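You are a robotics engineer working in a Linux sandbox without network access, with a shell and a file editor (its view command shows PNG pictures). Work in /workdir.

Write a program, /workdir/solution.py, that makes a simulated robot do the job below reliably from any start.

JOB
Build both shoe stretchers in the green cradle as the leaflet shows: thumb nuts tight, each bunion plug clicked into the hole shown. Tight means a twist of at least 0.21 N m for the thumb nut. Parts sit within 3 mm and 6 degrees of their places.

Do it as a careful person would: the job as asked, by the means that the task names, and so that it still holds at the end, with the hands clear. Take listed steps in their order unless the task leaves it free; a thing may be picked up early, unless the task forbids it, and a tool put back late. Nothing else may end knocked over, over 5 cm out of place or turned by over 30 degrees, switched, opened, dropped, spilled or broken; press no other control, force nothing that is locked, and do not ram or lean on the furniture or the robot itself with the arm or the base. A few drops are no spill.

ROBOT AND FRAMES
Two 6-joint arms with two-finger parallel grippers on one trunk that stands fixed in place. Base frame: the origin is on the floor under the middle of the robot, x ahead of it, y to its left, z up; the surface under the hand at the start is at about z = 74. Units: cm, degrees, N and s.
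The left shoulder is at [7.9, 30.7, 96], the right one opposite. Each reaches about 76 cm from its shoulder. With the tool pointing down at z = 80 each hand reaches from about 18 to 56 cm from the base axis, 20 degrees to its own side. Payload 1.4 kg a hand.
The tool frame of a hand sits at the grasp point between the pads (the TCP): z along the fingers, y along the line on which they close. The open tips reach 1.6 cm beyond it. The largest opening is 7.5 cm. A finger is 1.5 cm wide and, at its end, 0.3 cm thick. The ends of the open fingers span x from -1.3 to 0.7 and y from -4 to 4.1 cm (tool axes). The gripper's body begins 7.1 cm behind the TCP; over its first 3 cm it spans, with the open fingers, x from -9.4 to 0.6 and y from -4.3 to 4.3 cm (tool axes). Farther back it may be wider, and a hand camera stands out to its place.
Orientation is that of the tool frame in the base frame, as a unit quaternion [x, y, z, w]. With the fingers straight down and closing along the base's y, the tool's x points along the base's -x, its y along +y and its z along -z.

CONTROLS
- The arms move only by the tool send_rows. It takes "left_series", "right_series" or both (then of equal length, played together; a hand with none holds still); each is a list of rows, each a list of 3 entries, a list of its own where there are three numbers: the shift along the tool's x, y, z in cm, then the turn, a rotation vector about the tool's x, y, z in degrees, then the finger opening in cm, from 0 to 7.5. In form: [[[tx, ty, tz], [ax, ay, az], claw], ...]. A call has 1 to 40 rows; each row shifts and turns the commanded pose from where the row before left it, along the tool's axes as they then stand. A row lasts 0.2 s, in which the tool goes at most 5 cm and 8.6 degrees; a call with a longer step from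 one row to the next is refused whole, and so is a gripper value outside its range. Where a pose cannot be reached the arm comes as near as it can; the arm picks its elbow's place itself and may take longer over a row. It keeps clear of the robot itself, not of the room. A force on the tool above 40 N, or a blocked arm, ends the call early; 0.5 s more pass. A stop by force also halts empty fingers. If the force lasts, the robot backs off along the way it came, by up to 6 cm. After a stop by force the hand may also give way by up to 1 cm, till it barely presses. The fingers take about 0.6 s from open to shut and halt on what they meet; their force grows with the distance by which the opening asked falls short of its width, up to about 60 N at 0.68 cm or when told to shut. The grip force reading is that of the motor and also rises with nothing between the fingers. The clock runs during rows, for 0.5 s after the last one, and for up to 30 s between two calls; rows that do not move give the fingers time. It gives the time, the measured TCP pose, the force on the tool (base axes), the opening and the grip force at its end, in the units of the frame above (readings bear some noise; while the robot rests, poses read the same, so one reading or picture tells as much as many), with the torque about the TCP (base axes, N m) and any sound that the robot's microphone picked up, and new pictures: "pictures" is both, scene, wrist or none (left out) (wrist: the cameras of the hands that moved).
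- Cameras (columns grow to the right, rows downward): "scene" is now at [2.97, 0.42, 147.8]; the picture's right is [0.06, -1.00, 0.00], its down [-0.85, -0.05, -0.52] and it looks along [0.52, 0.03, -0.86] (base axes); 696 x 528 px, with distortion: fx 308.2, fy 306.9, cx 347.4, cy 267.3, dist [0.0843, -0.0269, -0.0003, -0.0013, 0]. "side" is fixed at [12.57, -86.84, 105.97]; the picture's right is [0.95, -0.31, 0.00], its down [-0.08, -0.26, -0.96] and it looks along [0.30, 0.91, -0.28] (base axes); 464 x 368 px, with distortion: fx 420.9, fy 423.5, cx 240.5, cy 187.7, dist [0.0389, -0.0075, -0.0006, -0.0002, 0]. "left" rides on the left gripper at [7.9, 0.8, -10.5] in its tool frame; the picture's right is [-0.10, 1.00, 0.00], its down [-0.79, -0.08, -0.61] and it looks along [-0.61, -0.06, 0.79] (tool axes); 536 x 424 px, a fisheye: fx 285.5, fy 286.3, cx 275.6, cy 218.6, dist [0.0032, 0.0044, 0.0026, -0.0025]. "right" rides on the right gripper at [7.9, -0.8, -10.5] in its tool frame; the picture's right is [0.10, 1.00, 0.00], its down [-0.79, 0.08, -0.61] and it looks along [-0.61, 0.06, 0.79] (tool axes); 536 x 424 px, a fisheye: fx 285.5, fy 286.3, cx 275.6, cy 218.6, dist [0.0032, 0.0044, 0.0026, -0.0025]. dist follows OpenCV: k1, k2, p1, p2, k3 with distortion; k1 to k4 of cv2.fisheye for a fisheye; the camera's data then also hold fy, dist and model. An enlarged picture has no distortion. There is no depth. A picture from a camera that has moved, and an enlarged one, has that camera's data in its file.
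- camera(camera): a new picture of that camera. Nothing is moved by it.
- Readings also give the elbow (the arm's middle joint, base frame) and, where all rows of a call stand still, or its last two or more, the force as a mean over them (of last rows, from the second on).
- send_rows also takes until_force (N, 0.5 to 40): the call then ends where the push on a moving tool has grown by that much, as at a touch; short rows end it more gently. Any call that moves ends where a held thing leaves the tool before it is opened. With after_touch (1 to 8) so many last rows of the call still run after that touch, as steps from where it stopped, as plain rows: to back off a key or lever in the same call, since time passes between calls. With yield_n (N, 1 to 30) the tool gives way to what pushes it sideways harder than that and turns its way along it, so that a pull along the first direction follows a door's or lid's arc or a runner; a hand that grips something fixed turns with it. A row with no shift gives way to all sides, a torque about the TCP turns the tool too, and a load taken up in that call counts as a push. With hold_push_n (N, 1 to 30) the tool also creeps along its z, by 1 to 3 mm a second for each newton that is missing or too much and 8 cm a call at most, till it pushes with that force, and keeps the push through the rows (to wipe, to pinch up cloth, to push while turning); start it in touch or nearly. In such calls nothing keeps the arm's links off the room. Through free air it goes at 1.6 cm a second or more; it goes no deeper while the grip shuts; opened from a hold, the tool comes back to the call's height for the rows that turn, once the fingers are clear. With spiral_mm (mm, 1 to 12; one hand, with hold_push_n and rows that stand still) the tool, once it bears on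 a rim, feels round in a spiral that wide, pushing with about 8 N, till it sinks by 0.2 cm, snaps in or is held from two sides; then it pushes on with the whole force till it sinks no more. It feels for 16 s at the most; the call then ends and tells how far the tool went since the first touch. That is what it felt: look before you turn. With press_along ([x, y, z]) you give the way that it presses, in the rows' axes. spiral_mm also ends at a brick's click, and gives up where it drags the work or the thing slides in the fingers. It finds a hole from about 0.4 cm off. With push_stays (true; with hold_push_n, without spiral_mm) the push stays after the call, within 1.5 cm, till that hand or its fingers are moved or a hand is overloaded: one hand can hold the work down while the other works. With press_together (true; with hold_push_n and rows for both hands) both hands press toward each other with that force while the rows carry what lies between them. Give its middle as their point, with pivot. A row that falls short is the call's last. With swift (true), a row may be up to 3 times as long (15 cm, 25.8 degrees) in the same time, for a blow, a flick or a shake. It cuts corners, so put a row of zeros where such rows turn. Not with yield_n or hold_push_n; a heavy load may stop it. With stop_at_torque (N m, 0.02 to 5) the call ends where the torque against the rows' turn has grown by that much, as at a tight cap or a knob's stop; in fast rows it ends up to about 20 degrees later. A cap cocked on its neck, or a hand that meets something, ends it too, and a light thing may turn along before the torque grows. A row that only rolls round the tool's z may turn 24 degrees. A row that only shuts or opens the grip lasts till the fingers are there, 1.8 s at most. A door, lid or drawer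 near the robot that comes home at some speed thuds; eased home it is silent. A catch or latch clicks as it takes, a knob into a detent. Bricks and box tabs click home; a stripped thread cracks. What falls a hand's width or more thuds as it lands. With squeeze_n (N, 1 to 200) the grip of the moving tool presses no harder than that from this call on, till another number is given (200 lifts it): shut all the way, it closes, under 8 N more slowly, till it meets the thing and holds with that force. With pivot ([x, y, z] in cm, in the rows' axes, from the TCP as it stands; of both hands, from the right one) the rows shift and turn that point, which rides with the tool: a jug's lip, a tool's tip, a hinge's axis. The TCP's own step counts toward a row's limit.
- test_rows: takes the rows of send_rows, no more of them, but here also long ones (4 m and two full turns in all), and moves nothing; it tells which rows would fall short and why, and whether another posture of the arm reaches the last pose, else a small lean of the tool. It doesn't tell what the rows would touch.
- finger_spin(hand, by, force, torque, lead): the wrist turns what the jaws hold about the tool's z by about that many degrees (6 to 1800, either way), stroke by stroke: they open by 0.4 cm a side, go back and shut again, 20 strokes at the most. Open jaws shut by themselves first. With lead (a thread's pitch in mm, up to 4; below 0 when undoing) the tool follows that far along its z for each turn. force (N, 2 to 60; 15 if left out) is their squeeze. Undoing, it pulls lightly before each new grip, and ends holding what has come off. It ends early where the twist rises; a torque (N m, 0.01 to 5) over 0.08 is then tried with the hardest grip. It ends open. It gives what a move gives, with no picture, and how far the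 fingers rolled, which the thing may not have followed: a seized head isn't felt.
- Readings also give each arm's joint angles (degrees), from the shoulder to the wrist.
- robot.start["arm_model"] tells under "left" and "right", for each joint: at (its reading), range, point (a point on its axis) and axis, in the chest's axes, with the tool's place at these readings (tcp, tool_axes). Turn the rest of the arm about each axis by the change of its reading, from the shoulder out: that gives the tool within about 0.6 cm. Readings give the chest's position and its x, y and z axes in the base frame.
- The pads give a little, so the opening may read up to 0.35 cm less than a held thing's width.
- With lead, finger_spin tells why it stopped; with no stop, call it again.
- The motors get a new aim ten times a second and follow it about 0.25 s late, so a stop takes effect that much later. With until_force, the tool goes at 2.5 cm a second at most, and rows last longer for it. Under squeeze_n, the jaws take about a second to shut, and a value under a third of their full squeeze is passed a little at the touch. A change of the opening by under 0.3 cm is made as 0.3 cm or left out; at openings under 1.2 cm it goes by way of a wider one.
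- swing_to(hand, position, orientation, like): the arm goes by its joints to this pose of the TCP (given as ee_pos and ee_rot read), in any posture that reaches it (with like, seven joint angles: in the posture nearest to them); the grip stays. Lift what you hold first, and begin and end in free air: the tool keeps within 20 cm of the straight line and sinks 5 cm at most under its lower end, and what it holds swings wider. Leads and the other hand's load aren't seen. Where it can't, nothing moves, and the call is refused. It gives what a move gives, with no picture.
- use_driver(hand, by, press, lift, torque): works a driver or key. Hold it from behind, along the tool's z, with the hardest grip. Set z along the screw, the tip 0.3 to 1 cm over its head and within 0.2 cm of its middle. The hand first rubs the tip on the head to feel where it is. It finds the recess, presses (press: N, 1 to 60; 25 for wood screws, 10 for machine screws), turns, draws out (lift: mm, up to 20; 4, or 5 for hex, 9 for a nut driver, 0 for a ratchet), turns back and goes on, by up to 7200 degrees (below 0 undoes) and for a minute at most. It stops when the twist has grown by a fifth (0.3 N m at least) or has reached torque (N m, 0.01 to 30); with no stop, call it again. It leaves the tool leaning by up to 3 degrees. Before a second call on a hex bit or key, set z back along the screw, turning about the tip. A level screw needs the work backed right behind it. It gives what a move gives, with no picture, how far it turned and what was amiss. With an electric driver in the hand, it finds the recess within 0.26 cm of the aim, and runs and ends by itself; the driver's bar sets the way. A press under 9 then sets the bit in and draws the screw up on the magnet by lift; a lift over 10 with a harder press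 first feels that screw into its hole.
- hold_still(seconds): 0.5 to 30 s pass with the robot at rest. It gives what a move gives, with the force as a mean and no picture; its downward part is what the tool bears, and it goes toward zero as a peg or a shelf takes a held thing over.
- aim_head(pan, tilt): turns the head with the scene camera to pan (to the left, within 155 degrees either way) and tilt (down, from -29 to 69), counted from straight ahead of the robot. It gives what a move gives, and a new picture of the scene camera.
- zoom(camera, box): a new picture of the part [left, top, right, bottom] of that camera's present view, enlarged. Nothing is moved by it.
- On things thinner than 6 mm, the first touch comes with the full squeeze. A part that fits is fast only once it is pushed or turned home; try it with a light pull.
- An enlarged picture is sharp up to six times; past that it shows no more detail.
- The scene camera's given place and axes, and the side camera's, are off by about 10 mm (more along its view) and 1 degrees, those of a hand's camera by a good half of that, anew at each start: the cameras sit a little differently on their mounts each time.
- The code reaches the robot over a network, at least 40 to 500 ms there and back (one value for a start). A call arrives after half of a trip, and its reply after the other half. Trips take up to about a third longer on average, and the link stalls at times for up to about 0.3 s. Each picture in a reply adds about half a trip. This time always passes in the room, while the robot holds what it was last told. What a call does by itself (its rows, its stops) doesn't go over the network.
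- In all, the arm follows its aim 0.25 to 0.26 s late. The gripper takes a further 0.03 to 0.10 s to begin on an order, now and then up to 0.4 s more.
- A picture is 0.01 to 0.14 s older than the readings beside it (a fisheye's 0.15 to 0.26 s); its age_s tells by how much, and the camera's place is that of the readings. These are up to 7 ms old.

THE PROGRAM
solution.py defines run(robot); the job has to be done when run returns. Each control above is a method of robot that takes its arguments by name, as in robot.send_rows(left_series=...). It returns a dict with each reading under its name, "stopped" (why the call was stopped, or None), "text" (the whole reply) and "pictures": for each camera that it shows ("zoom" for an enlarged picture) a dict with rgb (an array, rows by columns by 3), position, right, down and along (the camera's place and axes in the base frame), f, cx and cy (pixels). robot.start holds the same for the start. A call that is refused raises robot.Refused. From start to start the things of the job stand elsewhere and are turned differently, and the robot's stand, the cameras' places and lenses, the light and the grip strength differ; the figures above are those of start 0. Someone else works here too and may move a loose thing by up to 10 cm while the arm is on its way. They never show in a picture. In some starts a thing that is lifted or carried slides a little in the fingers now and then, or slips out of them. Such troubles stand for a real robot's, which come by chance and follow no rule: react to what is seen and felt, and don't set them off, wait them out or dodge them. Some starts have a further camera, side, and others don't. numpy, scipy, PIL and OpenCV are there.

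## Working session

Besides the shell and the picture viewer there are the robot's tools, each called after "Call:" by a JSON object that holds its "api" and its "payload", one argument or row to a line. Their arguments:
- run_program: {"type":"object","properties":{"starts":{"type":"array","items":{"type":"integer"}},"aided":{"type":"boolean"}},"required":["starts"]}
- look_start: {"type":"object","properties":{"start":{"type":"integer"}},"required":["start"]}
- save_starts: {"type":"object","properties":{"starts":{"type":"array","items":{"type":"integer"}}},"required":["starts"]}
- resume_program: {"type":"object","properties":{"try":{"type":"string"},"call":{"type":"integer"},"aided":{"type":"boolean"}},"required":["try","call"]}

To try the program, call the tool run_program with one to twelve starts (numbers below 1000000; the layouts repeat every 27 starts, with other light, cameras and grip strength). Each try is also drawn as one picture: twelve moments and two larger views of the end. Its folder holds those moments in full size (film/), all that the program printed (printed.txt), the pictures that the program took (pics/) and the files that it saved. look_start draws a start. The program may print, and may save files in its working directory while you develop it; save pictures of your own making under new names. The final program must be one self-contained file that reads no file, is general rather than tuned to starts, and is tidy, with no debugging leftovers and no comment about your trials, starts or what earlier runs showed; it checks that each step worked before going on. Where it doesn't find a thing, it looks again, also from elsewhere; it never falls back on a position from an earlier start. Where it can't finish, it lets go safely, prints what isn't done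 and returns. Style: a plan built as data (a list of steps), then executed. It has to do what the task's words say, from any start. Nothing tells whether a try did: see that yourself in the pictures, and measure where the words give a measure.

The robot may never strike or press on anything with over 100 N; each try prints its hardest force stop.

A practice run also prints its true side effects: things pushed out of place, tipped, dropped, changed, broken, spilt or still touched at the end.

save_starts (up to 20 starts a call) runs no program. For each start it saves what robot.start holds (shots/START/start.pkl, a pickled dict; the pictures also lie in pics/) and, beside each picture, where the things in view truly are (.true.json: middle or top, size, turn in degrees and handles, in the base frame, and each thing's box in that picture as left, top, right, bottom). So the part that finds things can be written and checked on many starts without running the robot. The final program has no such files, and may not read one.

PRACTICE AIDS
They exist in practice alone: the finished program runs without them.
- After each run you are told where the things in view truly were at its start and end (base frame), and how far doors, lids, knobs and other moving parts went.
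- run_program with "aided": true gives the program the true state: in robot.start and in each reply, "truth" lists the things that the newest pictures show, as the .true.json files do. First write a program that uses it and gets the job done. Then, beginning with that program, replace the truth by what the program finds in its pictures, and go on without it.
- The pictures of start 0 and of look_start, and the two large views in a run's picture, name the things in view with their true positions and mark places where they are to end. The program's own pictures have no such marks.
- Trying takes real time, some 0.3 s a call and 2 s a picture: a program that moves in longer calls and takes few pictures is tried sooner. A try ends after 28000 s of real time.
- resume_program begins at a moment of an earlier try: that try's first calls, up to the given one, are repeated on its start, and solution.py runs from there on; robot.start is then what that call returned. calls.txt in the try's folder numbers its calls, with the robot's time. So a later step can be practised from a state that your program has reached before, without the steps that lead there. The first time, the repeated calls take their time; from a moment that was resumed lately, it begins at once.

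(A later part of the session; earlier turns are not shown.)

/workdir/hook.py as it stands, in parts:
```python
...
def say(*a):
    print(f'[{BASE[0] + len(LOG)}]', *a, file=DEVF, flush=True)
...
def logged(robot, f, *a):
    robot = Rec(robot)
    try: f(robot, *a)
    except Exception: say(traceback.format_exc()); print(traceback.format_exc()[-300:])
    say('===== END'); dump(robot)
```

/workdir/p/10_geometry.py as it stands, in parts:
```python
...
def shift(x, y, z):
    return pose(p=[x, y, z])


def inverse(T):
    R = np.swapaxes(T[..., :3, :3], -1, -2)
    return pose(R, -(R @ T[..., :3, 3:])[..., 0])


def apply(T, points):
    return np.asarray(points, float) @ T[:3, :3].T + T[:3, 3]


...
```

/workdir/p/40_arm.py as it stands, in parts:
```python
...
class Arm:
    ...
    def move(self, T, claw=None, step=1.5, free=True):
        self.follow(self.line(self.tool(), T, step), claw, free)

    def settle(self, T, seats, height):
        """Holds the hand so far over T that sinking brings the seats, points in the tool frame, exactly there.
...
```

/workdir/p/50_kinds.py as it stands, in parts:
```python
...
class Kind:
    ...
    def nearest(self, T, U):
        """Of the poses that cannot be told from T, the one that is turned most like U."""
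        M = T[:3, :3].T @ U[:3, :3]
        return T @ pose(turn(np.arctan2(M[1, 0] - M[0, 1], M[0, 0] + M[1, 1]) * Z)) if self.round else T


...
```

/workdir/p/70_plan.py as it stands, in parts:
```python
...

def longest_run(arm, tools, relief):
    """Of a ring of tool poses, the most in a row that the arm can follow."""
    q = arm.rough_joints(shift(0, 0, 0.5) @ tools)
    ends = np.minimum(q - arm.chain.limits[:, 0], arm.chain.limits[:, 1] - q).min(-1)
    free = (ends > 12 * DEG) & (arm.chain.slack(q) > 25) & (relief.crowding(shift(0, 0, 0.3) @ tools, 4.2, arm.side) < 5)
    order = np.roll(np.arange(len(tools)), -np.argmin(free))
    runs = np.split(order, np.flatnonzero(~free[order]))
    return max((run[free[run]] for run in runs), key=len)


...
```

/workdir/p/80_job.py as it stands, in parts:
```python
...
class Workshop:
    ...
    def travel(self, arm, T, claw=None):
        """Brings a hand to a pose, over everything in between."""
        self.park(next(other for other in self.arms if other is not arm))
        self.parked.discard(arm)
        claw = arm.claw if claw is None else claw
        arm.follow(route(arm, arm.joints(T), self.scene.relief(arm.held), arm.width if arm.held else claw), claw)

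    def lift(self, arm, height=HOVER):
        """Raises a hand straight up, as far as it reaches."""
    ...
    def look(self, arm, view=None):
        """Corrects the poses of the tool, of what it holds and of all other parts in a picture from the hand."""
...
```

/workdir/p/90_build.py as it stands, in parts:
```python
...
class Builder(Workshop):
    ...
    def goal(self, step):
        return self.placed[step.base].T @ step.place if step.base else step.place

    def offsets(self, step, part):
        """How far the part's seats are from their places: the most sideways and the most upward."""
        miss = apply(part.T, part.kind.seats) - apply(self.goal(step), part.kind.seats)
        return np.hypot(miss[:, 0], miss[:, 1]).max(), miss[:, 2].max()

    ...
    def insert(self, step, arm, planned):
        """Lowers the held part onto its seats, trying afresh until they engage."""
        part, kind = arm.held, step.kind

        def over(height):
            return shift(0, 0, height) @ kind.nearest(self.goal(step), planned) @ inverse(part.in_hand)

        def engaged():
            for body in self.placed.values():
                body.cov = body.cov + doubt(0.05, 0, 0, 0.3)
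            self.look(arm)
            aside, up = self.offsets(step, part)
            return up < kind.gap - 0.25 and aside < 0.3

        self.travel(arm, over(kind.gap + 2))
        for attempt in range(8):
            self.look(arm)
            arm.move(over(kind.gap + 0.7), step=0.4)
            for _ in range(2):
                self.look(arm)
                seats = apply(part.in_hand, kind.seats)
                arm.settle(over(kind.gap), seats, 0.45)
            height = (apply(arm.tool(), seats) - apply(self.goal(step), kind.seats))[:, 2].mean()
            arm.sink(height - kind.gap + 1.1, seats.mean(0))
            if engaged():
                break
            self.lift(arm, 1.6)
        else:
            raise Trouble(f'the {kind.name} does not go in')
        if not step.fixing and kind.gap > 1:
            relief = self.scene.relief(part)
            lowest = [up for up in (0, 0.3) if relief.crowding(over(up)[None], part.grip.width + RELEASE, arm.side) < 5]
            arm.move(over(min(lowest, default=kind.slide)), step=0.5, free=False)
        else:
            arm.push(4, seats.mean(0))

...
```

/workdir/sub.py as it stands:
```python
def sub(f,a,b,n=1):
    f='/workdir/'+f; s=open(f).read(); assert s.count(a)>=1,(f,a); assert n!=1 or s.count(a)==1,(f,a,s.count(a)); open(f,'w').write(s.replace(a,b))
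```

```bash
cd /workdir && python3 - <<'E'
from sub import sub
sub('p/70_plan.py','''def longest_run(''','''def next_aim(aims, landings):
    """Where to aim after these misses: at the likeliest spot not yet landed on, less the drift of the landings."""
    spots = np.stack(np.meshgrid(*[np.linspace(-0.4, 0.4, 41)] * 2), -1).reshape(-1, 2)
    odds = np.exp(-(spots ** 2).sum(1) / 0.04)
    for landing in landings:
        odds *= 1 - 0.85 * np.exp(-((spots - landing) ** 2).sum(1) / 0.028)
    return spots[np.argmax(odds)] - (np.sum(landings, 0) - np.sum(aims, 0)) / (len(aims) + 1)


def longest_run(''')
sub('p/90_build.py','''        part, kind = arm.held, step.kind

        def over(height):
            return shift(0, 0, height) @ kind.nearest(self.goal(step), planned) @ inverse(part.in_hand)
''','''        part, kind, aims, landings = arm.held, step.kind, [np.zeros(2)], []

        def over(height, aim=(0, 0)):
            return shift(*aim, height) @ kind.nearest(self.goal(step), planned) @ inverse(part.in_hand)
''')
sub('p/90_build.py','''            aside, up = self.offsets(step, part)
            return up < kind.gap - 0.25 and aside < 0.3

        self.travel(arm, over(kind.gap + 2))
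        for attempt in range(8):
            self.look(arm)
            arm.move(over(kind.gap + 0.7), step=0.4)
''','''            landings.append((apply(part.T, kind.seats) - apply(self.goal(step), kind.seats))[0, :2])
            aside, up = self.offsets(step, part)
            return up < kind.gap - 0.25 and aside < 0.4

        self.travel(arm, over(kind.gap + 2))
        for _ in range(12):
            self.look(arm)
            arm.move(over(kind.gap + 0.7, aims[-1]), step=0.4)
''')
sub('p/90_build.py','arm.settle(over(kind.gap), seats, 0.45)','arm.settle(over(kind.gap, aims[-1]), seats, 0.45)')
sub('p/90_build.py','''            self.lift(arm, 1.6)
''','''            self.lift(arm, 1.6)
            aims.append(next_aim(aims, landings))
''')
sub('p/90_build.py','''            arm.move(over(min(lowest, default=kind.slide)), step=0.5, free=False)''','''            arm.move(over(min(lowest, default=kind.slide), landings[-1]), step=0.5, free=False)''')
E
cat >> hook.py <<'E'
_next_aim = next_aim
def next_aim(aims, landings):
    r = _next_aim(aims, landings); say('  AIM', r, 'after landing', landings[-1]); return r
E
cat > e16.py <<'E'
def run(robot): logged(robot, resume, '/workdir/runs/036_start12/st/427.pkl', 7)
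E
./mk e16.py
```

```text
(no output)
```

Call:
{"api": "resume_program", "payload": {
  "try": "036_start12",
  "call": 427
}}

```text
start 12: the program ran to its end; ended at 2976 s after 1170 calls; force stops 0; side effects: none; picture: runs/038_start12/film.png
truly, at the start (base frame, cm): stretcher spindle middle [55.0, 33.0, 78.1], turned 0.0 degrees; left beech toe half middle [63.1, 48.9, 76.7], turned 0.0 degrees; right beech toe half middle [63.1, 41.2, 76.7], turned 0.0 degrees; beech heel block middle [45.3, 40.9, 76.3], turned -96.0 degrees; stretcher spindle middle [55.0, -4.0, 78.1], turned 0.0 degrees; left cedar toe half middle [63.1, -12.1, 76.7], turned 0.0 degrees; right cedar toe half middle [63.1, -19.8, 76.7], turned 0.0 degrees; cedar heel block middle [49.8, -19.6, 76.3], turned 157.0 degrees; thumb nut middle [38.8, 38.9, 75.8], turned -16.0 degrees; thumb nut middle [38.6, -11.8, 75.8], turned -1.0 degrees; small bunion plug middle [42.1, 49.4, 75.7], turned -176.0 degrees; small bunion plug middle [42.0, 57.0, 75.7], turned -167.0 degrees; small bunion plug middle [40.9, -26.7, 75.7], turned -172.0 degrees; small bunion plug middle [60.1, -30.5, 74.8], turned -19.0 degrees; large bunion plug middle [52.7, 43.5, 76.0], turned 130.0 degrees; large bunion plug middle [43.1, -17.9, 76.0], turned -72.0 degrees
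truly, at the end (base frame, cm): stretcher spindle middle [54.0, 20.7, 79.5], turned 0.0 degrees; left beech toe half middle [64.3, 23.2, 78.7], turned -1.0 degrees; right beech toe half middle [64.2, 18.0, 78.7], turned -1.0 degrees; beech heel block middle [46.2, 20.8, 79.9], turned -1.0 degrees; stretcher spindle middle [54.0, 8.3, 79.5], turned 0.0 degrees; left cedar toe half middle [64.1, 10.8, 78.7], turned 0.0 degrees; right cedar toe half middle [64.1, 5.7, 78.7], turned 0.0 degrees; cedar heel block middle [46.1, 8.3, 79.9], turned -1.0 degrees; thumb nut middle [46.1, 20.8, 82.2], turned 128.0 degrees; thumb nut middle [46.1, 8.4, 82.2], turned 41.0 degrees; small bunion plug middle [67.8, 22.7, 79.8], turned 152.0 degrees; small bunion plug middle [59.2, 18.6, 80.7], turned -134.0 degrees; small bunion plug middle [67.7, 10.4, 79.8], turned 170.0 degrees; small bunion plug middle [59.0, 6.2, 80.7], turned 163.0 degrees; large bunion plug middle [64.4, 22.7, 79.8], turned 82.0 degrees; large bunion plug middle [64.2, 6.1, 79.8], turned -42.0 degrees
cedar thumb nut: the fingers missed the thumb nut
small bunion plug in the right cedar toe half: the fingers missed the small bunion plug
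small bunion plug in the right cedar toe half: the small bunion plug is not where it was
small bunion plug in the right cedar toe half: the small bunion plug is not where it was
large bunion plug in the left beech toe half: the large bunion plug does not go in
large bunion plug in the left beech toe half: the large bunion plug has not snapped in
large bunion plug in the right cedar toe half: the large bunion plug has not come to its place
```

```bash
cd /workdir; ./sx 038_start12 | cut -c1-500; grep AIM runs/038_start12/dev.txt | cut -c1-100
```

```text
[427] cedar heel block: Sr(t0 p5.2 10/10)  down(m0.81) fl(t0 p0.5 20/20) vvv go(m0.77 0.05,0.03) 
[504] beech thumb nut: fl(t1 p0.0 1/0) v go(m0.84 0.13,0.44)  .61:.01 .53:.01 .41:.01 .33:-.05 .23:-.07 .18:-.03 .15:-.05 .09:-.02 .03:.00 -.04:.20 -.08:.28 -.09:.46@50 -.08:.39@50
[654] cedar thumb nut: fl(t0 p1.9 25/25)  down(m0.74) 
    [677] !! Trouble the fingers missed the thumb nut | pick < bring < do < attempt
    
[683] cedar thumb nut: fl(t1 p2.2 29/30) v go(m0.83 0.03,0.55)  .52:.02 .48:.01 .43:-.04 .35:-.05 .29:-.05 .24:-.04 .17:.02 .12:-.03 .07:.04 .03:.03 -.01:.35 .04:.33
[828] small left beech: Sl(t91 p13.3 1/0)  down(m0.81) fl(t90 p8.5 30/60) v 10 <snap> 16 go(m0.79 0.12,-0.09) 
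[898] small left cedar: Sr(t90 p17.6 15/15)  down(m0.83) fl(t90 p11.6 30/60) v 10 <snap> 16 go(m0.79 0.06,-0.07) 
[961] small right beech: fl(t90 p6.6 55/35) v 10 16 22 go(m0.85 0.03,-0.34) v 10 16 <snap> 22
[1010] small right cedar: Sr(t90 p22.5 29/25)  down(m0.80) fr(t16 p9.2 37/50)  down(m0.47) 
    [1057] !! Trouble the fingers missed the small bunion plug | pick < bring < do < attempt
    
[1063] small right cedar: 
    [1065] !! Trouble the small bunion plug is not where it was | confirm < examine < bring < do < attempt
    
[1071] small right cedar: 
    [1076] !! Trouble the small bunion plug is not where it was | confirm < examine < bring < do < attempt
    
[1082] small right cedar: Sr(t91 p13.1 4/5)  down(m0.72) fr(t90 p7.6 30/60) v 10 16 <snap> 22 go(m0.72 0.07,0.02) 
[1146] large left beech: fl(t1 p5.6 39/40) vvvvvvvvvvvv
    [1373] !! Trouble the large bunion plug does not go in | insert < bring < do < attempt
     down(m0.83) 
[1385] large left beech: fl(t1 p5.7 39/40) v 10 16 22 go(m0.68 0.22,-0.03) v 10
    [1440] !! Trouble the large bunion plug has not snapped in | press < do < attempt
    
[1445] large left beech: v 10 <snap> 16
[1464] large right cedar: fl(t1 p12.6 44/45) vv 10 <snap> 16 go(m0.80 0.33,-0.22) 
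    [1521] !! Trouble the large bunion plug has not come to its place | accept < bring < do < attempt
    
[1533] large left cedar: Sr(t47 p19.7 50/5)  down(m0.67) fr(t90 p8.3 35/55) v 10 <snap> 16 go(m0.84 0.17,-0.08) 
[1591] inspect: 
[1597] END []: 
[1597] END: 
[471]   AIM [ 0.07 -0.12] after landing [-0.02  0.04]
[483]   AIM [0.18 0.01] after landing [-0.03 -0.13]
[1193]   AIM [ 0.13 -0.  ] after landing [-0.13  0.01]
[1212]   AIM [ 0.06 -0.12] after landing [0.15 0.05]
[1225]   AIM [0.06 0.11] after landing [-0.07 -0.08]
[1235]   AIM [ 0.19 -0.15] after landing [-0.13  0.15]
[1244]   AIM [ 0.11 -0.24] after landing [ 0.16 -0.04]
[1260]   AIM [0.12 0.14] after landing [ 0.04 -0.24]
[1281]   AIM [0.17 0.17] after landing [-0.12  0.16]
[1302]   AIM [-0.09 -0.21] after landing [0.12 0.21]
[1319]   AIM [ 0.17 -0.14] after landing [-0.38 -0.15]
[1339]   AIM [-0.05 -0.23] after landing [ 0.07 -0.19]
[1355]   AIM [0.13 0.03] after landing [-0.11 -0.14]
[1373]   AIM [ 0.36 -0.18] after landing [0.05 0.09]
[1496]   AIM [ 0.13 -0.  ] after landing [-0.07  0.  ]
```

View /workdir/runs/038_start12/film.png

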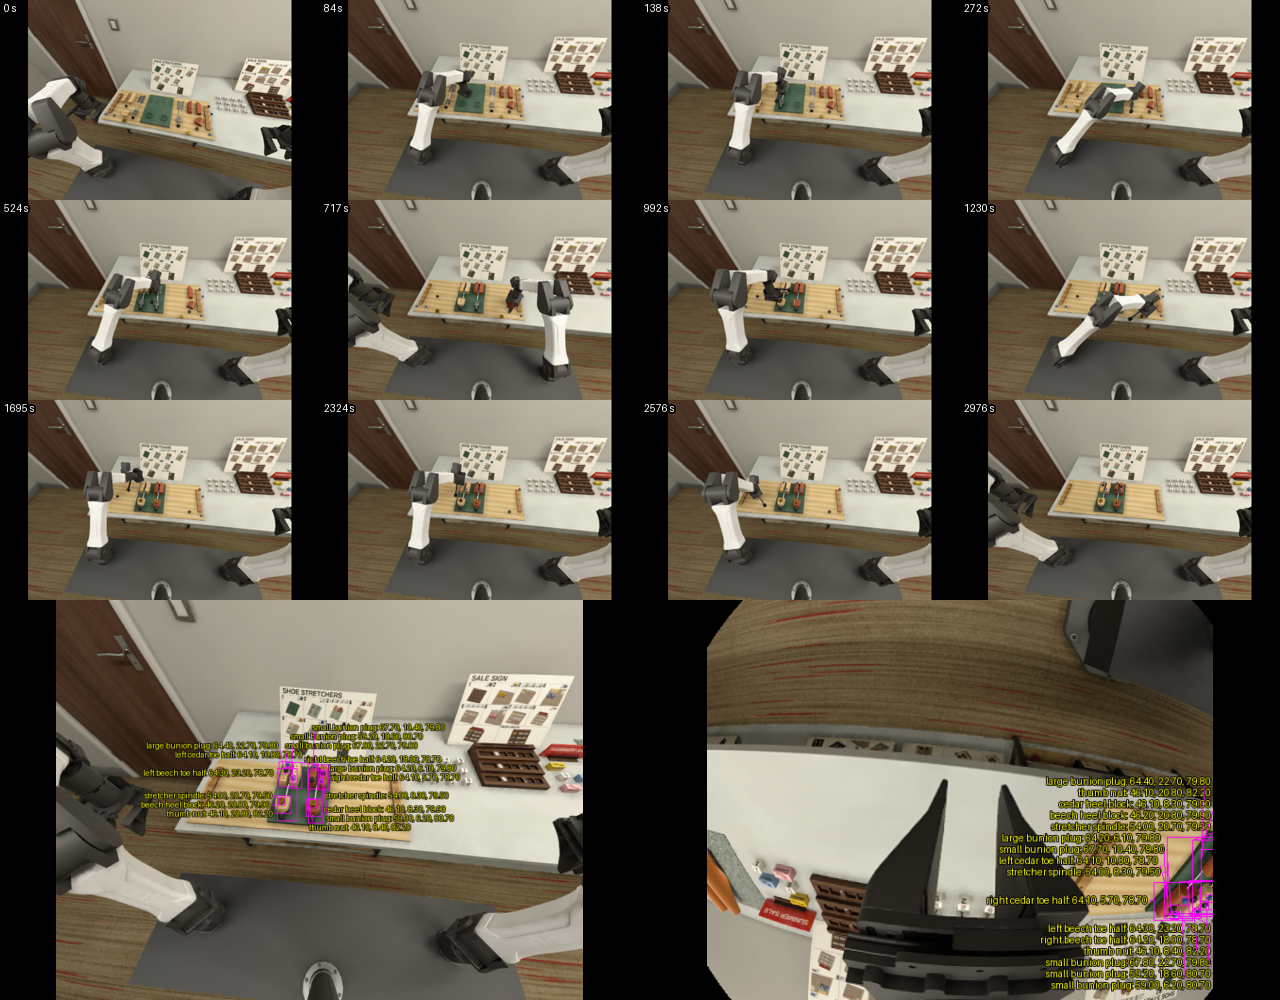

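```bash
cd /workdir && f=runs/038_start12/dev.txt; awk -F'[][]' '$2>=654 && $2<=678' $f | cut -c1-190; echo; awk -F'[][]' '$2>=1010 && $2<=1083' $f | cut -c1-190
```

```text
[654] ===== cedar thumb nut clock 1189.1
[656]   look l corr [ 0.02 -0.01 -0.01 -0.04  0.02  0.  ] b 0.69/327 
[660]   look r corr [-0.   -0.01  0.04  0.14 -0.12  0.2 ] b 0.75/299 
[661] examined thumb nut      [-16.81 -26.29   0.9 ] tilt   0.5 yaw   -3.6 m 0.68 n 287
[661] pick thumb nut      [-16.81 -26.29   0.9 ] tilt   0.5 yaw   -3.6 m 0.68 n 287 left final price 1.9 lean 25 25 mid [0.  0.  0.2] aside 0.0
[664]   look l corr [ 0.02 -0.01  0.   -0.04  0.12 -0.11] b 0.79/331 
[666]   look l corr [ 0.06  0.04  0.   -0.03  0.09 -0.01] b 0.79/339 
[668]   look l corr [ 0.04  0.05  0.02  0.11 -0.03 -0.  ] b 0.77/372 
[670]   look l corr [ 0.02  0.    0.04  0.01 -0.03  0.01] b 0.78/359 
[672]   look l corr [-0.02  0.04 -0.03  0.1   0.06  0.  ] b 0.77/378 
[677]   look l corr [-0.11 -0.08  0.01 -0.03  0.02 -0.21] b 0.77/321 
[677] let go thumb nut      [-16.83 -26.26   0.81] tilt   0.4 yaw   98.7 m 0.74 n 79 [21.47 -6.49]
[677] NOTE TROUBLE Trouble the fingers missed the thumb nut | pick < bring < do < attempt

[1010]   look l corr [-0.07 -0.05 -0.    0.01 -0.02 -0.03] b 0.76/252 
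[1010] ===== small bunion plug in the right cedar toe half clock 1978.2
[1013]   look r corr [ 0.07  0.07 -0.11  0.08 -0.34 -0.02] b 0.74/539 
[1016]   look r corr [-0.09 -0.07  0.06 -0.07 -0.06 -0.02] b 0.79/503 
[1017] examined small bunion p [  4.84 -45.02  -0.07] tilt  89.8 yaw  158.4 m 0.54 n 131
[1017] pick small bunion p [  4.84 -45.02  -0.07] tilt  89.8 yaw  158.4 m 0.54 n 131 right STAGE [ -7.42 -34.79   0.8 ] price 22.5 lean 29 25 mid [0.  0.  0.5] aside 0.4
[1019]   look r corr [ 0.12 -0.05 -0.01  0.08 -0.44 -0.  ] b 0.67/368 
[1021]   look r corr [-0.    0.06 -0.05  0.02 -0.11  0.08] b 0.69/417 
[1023]   look r corr [-0.01  0.08 -0.03 -0.    0.04  0.07] b 0.71/423 
[1025]   look r corr [ 0.   -0.05  0.01 -0.04 -0.01 -0.03] b 0.70/425 
[1027]   look r corr [ 0.    0.01  0.01 -0.01 -0.02 -0.01] b 0.72/422 
[1031]   look r corr [ 0.04  0.09 -0.    0.05 -0.17  0.07] b 0.67/436 held m 0.71/24 vs grasp [0. 0. 0. 0. 0. 0.]
[1031] picked width 1.48 vs plan [ 0.02 -0.02  0.4   0.16  3.74  0.34]
[1033]   look r corr [ 0.01  0.07 -0.01  0.1  -0.05 -0.05] b 0.81/380 held m 0.82/26 vs grasp [0.   0.   0.02 0.01 0.26 0.01]
[1037]   look r corr [ 0.08 -0.    0.08  0.04 -0.25 -0.08] b 0.81/403 
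[1037] let go small bunion p [ -7.7 -34.6   0.6] tilt  89.8 yaw  105.1 m 0.80 n 32 [29.5 -4.2]
[1039]   look r corr [-0.01  0.06  0.04  0.03 -0.04  0.12] b 0.83/337 
[1042]   look r corr [-0.01  0.05 -0.    0.1  -0.21 -0.2 ] b 0.72/1011 
[1043] examined small bunion p [ -7.86 -34.19   0.64] tilt  15.9 yaw  -98.0 m 0.57 n 132
[1043] pick small bunion p [ -7.86 -34.19   0.64] tilt  15.9 yaw  -98.0 m 0.57 n 132 right final price 9.2 lean 37 50 mid [0.  0.  0.8] aside 0.0
[1045]   look r corr [-0.04  0.01  0.01  0.01 -0.05  0.02] b 0.81/425 
[1047]   look r corr [-0.   -0.06  0.02 -0.   -0.03 -0.11] b 0.77/403 
[1049]   look r corr [-0.04 -0.04 -0.   -0.09  0.04 -0.05] b 0.76/321 
[1051]   look r corr [-0.01  0.   -0.02 -0.02  0.02  0.01] b 0.76/325 
[1053]   look r corr [ 0.    0.02  0.01  0.   -0.02  0.02] b 0.76/329 
[1057]   look r corr [ 0.02 -0.04  0.03  0.01 -0.06 -0.02] b 0.80/424 
[1057] let go small bunion p [ -7.41 -33.99   1.05] tilt  17.4 yaw -102.1 m 0.47 n 40 [27.62 -4.8 ]
[1057] NOTE TROUBLE Trouble the fingers missed the small bunion plug | pick < bring < do < attempt
[1063] ===== small bunion plug in the right cedar toe half clock 1983.0
[1065]   look r corr [-0.02 -0.06 -0.07  0.06  0.06 -0.11] b 0.74/678 
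[1065] NOTE TROUBLE Trouble the small bunion plug is not where it was | confirm < examine < bring < do < attempt
[1071] ===== small bunion plug in the right cedar toe half clock 1983.0
[1073]   look l corr [-0.07 -0.05  0.01  0.03 -0.04 -0.05] b 0.71/384 
[1076]   look l corr [-0.02  0.01  0.01 -0.08 -0.1  -0.07] b 0.62/547 
[1076] NOTE TROUBLE Trouble the small bunion plug is not where it was | confirm < examine < bring < do < attempt
[1082] ===== small bunion plug in the right cedar toe half clock 2107.6
```

```bash
cd /workdir && f=runs/038_start12/dev.txt; awk -F'[][]' '$2>=1146 && $2<=1240' $f | cut -c1-200; echo ...; awk -F'[][]' '$2>=1385 && $2<=1522' $f | grep -v "look l corr.*b 0\.[0-9]*/[0-9]* $" | cut -c1-200
```

```text
[1146]   look r corr [ 0.07 -0.08  0.05 -0.03  0.   -0.07] b 0.64/201 
[1146] let go small bunion p [ 3.51 -8.31  5.92] tilt   1.2 yaw   54.4 m 0.72 n 35 [0.07 0.02]
[1146] ===== large bunion plug in the left beech toe half clock 2107.6
[1149]   look l corr [-0.05 -0.01 -0.04  0.1   0.06  0.07] b 0.78/581 
[1152]   look l corr [-0.03 -0.02 -0.02  0.01  0.06  0.03] b 0.76/325 
[1153] examined large bunion p [-2.75 28.99  1.14] tilt   1.2 yaw   48.5 m 0.74 n 178
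[1153] pick large bunion p [-2.75 28.99  1.14] tilt   1.2 yaw   48.5 m 0.74 n 178 left final price 5.6 lean 39 40 mid [0.  0.  0.8] aside 0.0
[1155]   look l corr [ 0.   -0.03  0.   -0.02  0.02 -0.07] b 0.74/382 
[1157]   look l corr [-0.07  0.07  0.01  0.02 -0.01  0.17] b 0.72/355 
[1159]   look l corr [-0.02 -0.02 -0.01 -0.01 -0.04  0.04] b 0.70/333 
[1161]   look l corr [ 0.03 -0.07 -0.   -0.05 -0.05 -0.06] b 0.69/326 
[1163]   look l corr [-0.01 -0.01 -0.01  0.    0.01 -0.01] b 0.70/332 
[1167]   look l corr [ 0.01 -0.03  0.   -0.01 -0.02 -0.05] b 0.74/345 held m 0.79/38 vs grasp [-0.01  0.01  0.01  0.01  1.   -0.01]
[1167] picked width 2.2 vs plan [-0.1   0.01 -0.06  0.01  0.68 -0.01]
[1169]   look l corr [ 0.01 -0.12 -0.04  0.06 -0.02 -0.09] b 0.78/148 held m 0.73/38 vs grasp [-0.01  0.    0.01 -0.03  0.93  0.03] miss [ 0.34 -0.21  2.92 -0.08 -0.35  0.  ]
[1171]   look l corr [ 0.04  0.06  0.   -0.01 -0.03  0.11] b 0.77/147 held m 0.77/38 vs grasp [ 0.01  0.01  0.02  0.06  1.   -0.05] miss [-0.02  0.26  1.47 -0.26  0.29 -0.  ]
[1179]   settle 8 moves; seats [ 0.17 -0.02  0.39] bend 58
[1180]   look l corr [-0.02 -0.01 -0.06  0.01  0.04  0.  ] b 0.74/141 held m 0.75/37 vs grasp [-0.    0.01  0.02 -0.01  1.07  0.01] miss [ 0.16  0.01  1.14 -1.52 -0.24 -0.  ]
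[1190]   settle 10 moves; seats [0.06 0.01 0.45] bend 58
[1191]   SINK 1.55 -> None [-0.16 -0.06 -0.48  0.23  0.62 -0.18] [-7.2, 1.3, 2.9]
[1192]   look l corr [ 0.02  0.02  0.04 -0.04 -0.08  0.13] b 0.76/141 held m 0.72/37 vs grasp [ 0.    0.01  0.02 -0.05  1.14  0.04] miss [-0.13  0.03  0.8  -1.46  0.38 -0.  ]
[1193]   AIM [ 0.13 -0.  ] after landing [-0.13  0.01]
[1194]   look l corr [-0.02 -0.04 -0.01  0.04  0.02 -0.07] b 0.74/158 held m 0.63/37 vs grasp [0. 0. 0. 0. 0. 0.] miss [-0.04  0.03  1.91 -1.32  3.01 -0.  ]
[1196]   look l corr [ 0.04  0.04  0.03  0.   -0.03  0.09] b 0.77/139 held m 0.77/37 vs grasp [-0.01 -0.01  0.    0.02 -0.05 -0.01] miss [ 0.03  0.08  1.24  0.12  0.19 -0.  ]
[1204]   settle 8 moves; seats [ 0.14 -0.03  0.59] bend 63
[1205]   look l corr [ 0.03  0.18 -0.03  0.07  0.    0.21] b 0.77/135 held m 0.62/37 vs grasp [-0.01 -0.02 -0.01 -0.03 -0.13  0.03] miss [ 0.28  0.14  1.37  0.75 -1.11  0.  ]
[1209]   settle 4 moves; seats [ 0.13 -0.04  0.4 ] bend 63
[1210]   SINK 1.5 -> None [-0.11  0.11 -0.55  0.26  0.51 -0.19] [-3.1, 0.7, 4.7]
[1211]   look l corr [ 0.03 -0.    0.08 -0.07 -0.1   0.08] b 0.78/134 held m 0.76/35 vs grasp [-0.01 -0.02 -0.01  0.   -0.01 -0.  ] miss [ 0.14  0.04  0.73  1.03 -0.39  0.  ]
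[1212]   AIM [ 0.06 -0.12] after landing [0.15 0.05]
[1213]   look l corr [-0.    0.06 -0.03  0.08  0.03  0.02] b 0.76/150 held m 0.67/37 vs grasp [-0.01 -0.03 -0.01  0.03 -0.29 -0.03] miss [-0.06  0.06  2.27  1.12 -0.13  0.  ]
[1215]   look l corr [-0.   -0.05 -0.    0.02 -0.02 -0.01] b 0.73/140 held m 0.59/37 vs grasp [-0.01 -0.    0.   -0.02 -0.19  0.01] miss [ 0.23 -0.14  1.66  0.24 -0.35  0.  ]
[1219]   settle 4 moves; seats [ 0.18 -0.02  0.61] bend 61
[1220]   look l corr [-0.01 -0.08  0.01 -0.06 -0.01 -0.06] b 0.74/140 held m 0.62/37 vs grasp [-0.   -0.01  0.    0.03 -0.02 -0.03] miss [ 0.23 -0.22  1.42 -0.87  0.1  -0.  ]
[1222]   settle 2 moves; seats [0.2  0.01 0.69] bend 61
[1223]   SINK 1.79 -> None [-0.26  0.1  -0.82  0.45  1.   -0.27] [-3.1, 0.0, 4.7]
[1224]   look l corr [ 0.01 -0.09  0.05 -0.04 -0.09 -0.05] b 0.78/133 held m 0.74/34 vs grasp [-0.01 -0.01 -0.01 -0.04  0.19  0.04] miss [-0.06 -0.08  0.71  0.02  1.16 -0.  ]
[1225]   AIM [0.06 0.11] after landing [-0.07 -0.08]
[1226]   look l corr [-0.02 -0.03 -0.04  0.02  0.05 -0.02] b 0.77/152 held m 0.66/37 vs grasp [-0.   -0.01 -0.   -0.03 -0.05  0.03] miss [-0.16 -0.07  2.07  0.03  1.2  -0.  ]
[1228]   look l corr [-0.01 -0.03 -0.01 -0.01  0.    0.02] b 0.78/135 held m 0.78/37 vs grasp [-0.02 -0.02 -0.01 -0.01 -0.24  0.01] miss [-0.32  0.43  1.   -0.08  0.75 -0.  ]
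[1231]   settle 3 moves; seats [0.08 0.03 0.39] bend 63
[1232]   look l corr [ 0.03 -0.08  0.04  0.   -0.08 -0.09] b 0.77/131 held m 0.77/37 vs grasp [-0.    0.    0.01  0.08 -0.22 -0.08] miss [ 0.17  0.09  1.2  -1.05 -0.47 -0.  ]
[1232]   settle 0 moves; seats [ 0.11 -0.04  0.4 ] bend 63
[1233]   SINK 1.5 -> None [-0.25  0.08 -0.49  0.3   0.75 -0.08] [-2.4, 0.4, 4.9]
[1234]   look l corr [ 0.   -0.01  0.01 -0.03 -0.01  0.03] b 0.78/132 held m 0.76/34 vs grasp [-0.01 -0.02 -0.01  0.    0.19 -0.  ] miss [-0.12  0.16  0.72 -0.62  0.66 -0.  ]
[1235]   AIM [ 0.19 -0.15] after landing [-0.13  0.15]
[1236]   look l corr [-0.03 -0.03 -0.02  0.01  0.08 -0.06] b 0.77/147 held m 0.65/37 vs grasp [-0.   -0.02 -0.01  0.03 -0.02 -0.03] miss [-0.33  0.21  2.21 -0.58  0.85 -0.  ]
[1238]   look l corr [ 0.04  0.08 -0.01  0.   -0.04  0.12] b 0.73/140 held m 0.57/37 vs grasp [-0.01  0.   -0.   -0.02 -0.22  0.02] miss [ 0.32 -0.16  1.58 -0.05 -0.46  0.  ]
[1240]   settle 2 moves; seats [ 0.04 -0.03  0.3 ] bend 61
...
[1385] ===== large bunion plug in the left beech toe half clock 2583.1
[1391] examined large bunion p [-3.04 28.77  1.15] tilt   1.2 yaw   42.3 m 0.76 n 178
[1391] pick large bunion p [-3.04 28.77  1.15] tilt   1.2 yaw   42.3 m 0.76 n 178 left final price 5.7 lean 39 40 mid [0.  0.  0.8] aside 0.0
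[1405]   look l corr [ 0.01 -0.07  0.   -0.   -0.03 -0.05] b 0.76/380 held m 0.81/37 vs grasp [-0.02  0.02 -0.   -0.13  0.22  0.11]
[1405] picked width 2.2 vs plan [-0.13  0.02 -0.01 -0.13 -0.05  0.11]
[1407]   look l corr [ 0.01 -0.1  -0.    0.09 -0.03 -0.04] b 0.79/155 held m 0.66/38 vs grasp [-0.01 -0.    0.01 -0.06  0.45  0.05] miss [ 0.11  0.05  2.79 -0.33  0.31 -0.  ]
[1409]   look l corr [ 0.04  0.14 -0.01  0.01 -0.02  0.16] b 0.76/149 held m 0.75/38 vs grasp [-0.    0.02  0.02 -0.11  0.94  0.09] miss [-0.04  0.13  1.39  0.36  0.69 -0.  ]
[1413]   settle 4 moves; seats [0.08 0.04 0.28] bend 57
[1414]   look l corr [ 0.02  0.1   0.02  0.   -0.01  0.15] b 0.77/145 held m 0.73/38 vs grasp [-0.01  0.02  0.02 -0.12  0.83  0.1 ] miss [ 0.1   0.14  1.1   0.51 -0.19  0.  ]
[1415]   settle 1 moves; seats [ 0.11 -0.05  0.53] bend 57
[1416]   SINK 1.63 -> None [-0.17  0.04 -0.99  0.22  0.81  0.05] [-1.3, 0.7, 1.7]
[1417]   look l corr [ 0.02  0.01  0.01 -0.02 -0.04  0.01] b 0.77/143 held m 0.71/31 vs grasp [ 0.02  0.02  0.03 -0.06  1.01  0.05] miss [ 0.02  0.    0.32  0.37  0.67 -0.  ]
[1418]   PUSH 4 -> None [ 0.07 -0.   -0.25  0.07  0.15  0.01] [-3.3, -0.1, 0.3]
[1419]   PUSH 10 -> None [ 0.04  0.04 -0.03  0.24 -0.05  0.11] [-1.7, 0.1, 1.6]
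[1420]   PUSH 16 -> None [-0.02 -0.01 -0.06  0.03 -0.24 -0.1 ] [0.1, -0.1, 1.2]
[1421]   PUSH 22 -> None [ 0.1  -0.02  0.06  0.05  0.22 -0.06] [5.6, -0.2, 2.0]
[1424] let go large bunion p [9.11 8.19 4.95] tilt   1.7 yaw  -24.8 m 0.68 n 39 [ 0.22 -0.03]
[1436]   settle 8 moves; seats [0.13 0.03 0.34] bend 63
[1437]   SINK 0.84 -> None [-0.08  0.   -0.35  0.05  0.4  -0.03] [-6.1, 0.9, 3.0]
[1438]   PUSH 10 -> None [ 0.63  0.02 -0.29  0.11 -1.24 -0.01] [1.2, -1.0, 0.7]
[1440] NOTE TROUBLE Trouble the large bunion plug has not snapped in | press < do < attempt
[1445] ===== large bunion plug in the left beech toe half clock 2681.7
[1459]   settle 10 moves; seats [ 0.1  -0.1   0.85] bend 64
[1460]   SINK 1.35 -> None [-0.25  0.16 -0.89  0.37  1.15 -0.07] [-10.1, 1.3, 3.6]
[1461]   PUSH 10 -> None [ 0.07 -0.02  0.03  0.01 -0.02 -0.03] [-7.5, 0.3, 3.1]
[1462] TEXT send_rows heard: snap
[1462]   PUSH 16 -> None [ 0.04  0.01 -0.13  0.   -0.    0.  ] [-2.0, 0.6, 2.7]
[1464] ===== large bunion plug in the right cedar toe half clock 2717.2
[1467]   look r corr [-0.03  0.03 -0.01  0.03 -0.04 -0.  ] b 0.82/301 
[1470]   look r corr [-0.03 -0.05  0.03 -0.01  0.03 -0.17] b 0.72/581 
[1471] examined large bunion p [-12.28 -32.41   1.12] tilt   0.6 yaw  -34.3 m 0.56 n 175
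[1471] pick large bunion p [-12.28 -32.41   1.12] tilt   0.6 yaw  -34.3 m 0.56 n 175 left final price 12.6 lean 44 45 mid [0.  0.  0.8] aside 0.0
[1483]   look l corr [-0.14 -0.09 -0.04  0.01  0.01 -0.23] b 0.77/402 held m 0.77/45 vs grasp [ 0.02  0.02  0.03 -0.19  0.18  0.19]
[1483] picked width 2.2 vs plan [-0.03  0.02  0.02 -0.19  0.25  0.19]
[1485]   look l corr [ 0.02 -0.02 -0.03  0.02 -0.05  0.11] b 0.77/175 held m 0.78/45 vs grasp [ 0.03  0.04  0.05 -0.36  0.49  0.37] miss [ 0.55  0.51  2.8   0.41 -0.03 -0.  ]
[1487]   look l corr [ 0.04 -0.01  0.07  0.03 -0.15  0.02] b 0.76/174 held m 0.72/45 vs grasp [ 0.02  0.04  0.05 -0.29  0.86  0.29] miss [ 0.1  -0.05  1.73  0.14  0.22  0.  ]
[1491]   settle 4 moves; seats [0.12 0.01 0.4 ] bend 47
[1492]   look l corr [ 0.03  0.09 -0.06 -0.04  0.07  0.13] b 0.77/169 held m 0.77/45 vs grasp [ 0.03  0.04  0.05 -0.21  0.45  0.21] miss [ 0.14  0.11  1.12  0.24 -0.64 -0.  ]
[1493]   settle 1 moves; seats [ 0.02 -0.02  0.25] bend 47
[1494]   SINK 1.35 -> None [-0.05 -0.02 -0.35  0.13  0.11 -0.18] [-1.8, -0.1, 3.4]
[1495]   look l corr [ 0.03  0.02  0.09 -0.04 -0.1   0.06] b 0.78/173 held m 0.65/45 vs grasp [ 0.02  0.03  0.03 -0.25  0.53  0.25] miss [-0.07 -0.    0.82  0.29 -0.31 -0.  ]
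[1496]   AIM [ 0.13 -0.  ] after landing [-0.07  0.  ]
[1497]   look l corr [-0.02  0.01 -0.02  0.06 -0.02  0.03] b 0.77/179 held m 0.71/45 vs grasp [ 0.01  0.03  0.04 -0.23  0.74  0.23] miss [-0.26  0.07  2.23  0.5   0.28  0.  ]
[1499]   look l corr [-0.02 -0.03  0.03  0.   -0.04 -0.05] b 0.76/169 held m 0.72/45 vs grasp [ 0.01  0.03  0.04 -0.24  0.77  0.24] miss [ 0.45 -0.19  2.03 -0.15 -0.77 -0.  ]
[1506]   settle 7 moves; seats [ 0.14 -0.03  0.34] bend 45
[1507]   look l corr [-0.01 -0.14  0.04 -0.04 -0.07 -0.08] b 0.76/174 held m 0.68/45 vs grasp [ 0.02  0.03  0.04 -0.25  0.52  0.25] miss [ 0.26 -0.17  1.17 -0.49 -0.1  -0.  ]
[1513]   settle 6 moves; seats [0.14 0.   0.35] bend 45
[1514]   SINK 1.45 -> None [-0.15  0.09 -1.03  0.33  0.66  0.04] [-2.7, 1.1, 1.2]
[1515]   look l corr [ 0.01 -0.09  0.04 -0.06 -0.06 -0.1 ] b 0.78/172 held m 0.78/37 vs grasp [0. 0. 0. 0. 0. 0.] miss [ 0.32 -0.09  0.07  2.27  1.7   0.  ]
[1516]   PUSH 4 -> None [ 0.03 -0.   -0.05  0.05  0.01 -0.05] [2.7, -1.5, -0.1]
[1517]   PUSH 10 -> None [ 0.06  0.03 -0.04  0.13  0.25  0.03] [-8.5, 3.4, 0.6]
[1518] TEXT send_rows heard: snap
[1518]   PUSH 16 -> None [-0.02  0.02 -0.23 -0.07 -0.18 -0.06] [-1.6, 0.9, 1.7]
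[1521] let go large bunion p [ 9.11 -8.53  4.76] tilt   2.9 yaw  -46.0 m 0.80 n 23 [ 0.33 -0.22]
[1521] NOTE TROUBLE Trouble the large bunion plug has not come to its place | accept < bring < do < attempt
```

```bash
cd /workdir && python3 - <<'E'
import cv2,numpy as np
def crop(n,x0,y0,w,h,s=2):
    im=cv2.imread(f'/workdir/runs/038_start12/v/{n}.jpg'); im=cv2.resize(im[y0:y0+h,x0:x0+w],None,fx=s,fy=s,interpolation=cv2.INTER_CUBIC); cv2.putText(im,str(n),(3,14),0,.5,(0,255,255),1); return im
r1=np.hstack([crop(n,280,230,260,200) for n in ('1192','1211','1417')])
r2=np.hstack([cv2.resize(cv2.imread(f'/workdir/runs/038_start12/v/{n}.jpg'),(520,411)) for n in ('1192','0672','1053')])
x=cv2.imread('/workdir/runs/038_start12/v/1043x.jpg'); r3=np.zeros((400,1560,3),np.uint8); r3[:,:800]=x; r3[:,800:1320]=crop('0672',280,230,260,200)
cv2.imwrite('/workdir/viz/m.png',np.vstack([r1,r2,r3]))
E
python3 - <<'E'
import pickle
st,L=pickle.load(open('/workdir/runs/038_start12/log.pkl','rb'))
for i in list(range(671,676))+list(range(1052,1056)):
    n,k,r=L[i-427]; print(i+1,n,{a:b for a,b in k.items() if 'series' not in a},r.get('left_gripper_width'),r.get('right_gripper_width'),r.get('left_finger_force'),r.get('clock'))
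E
```

```text
672 camera {'camera': 'left'} None None None None
673 send_rows {} 3.99 7.45 0.1 1232.2
674 send_rows {'squeeze_n': 30} 0.0 7.45 31.2 1235.8
675 send_rows {} 3.99 7.45 0.1 1237.4
676 send_rows {} 3.99 7.45 0.1 1239.6
1053 camera {'camera': 'right'} None None None None
1054 send_rows {'squeeze_n': 25} 0.0 0.0 19.5 2061.4
1055 send_rows {} 0.0 2.7 19.3 2063.0
1056 send_rows {} 0.0 2.7 18.6 2065.2
```

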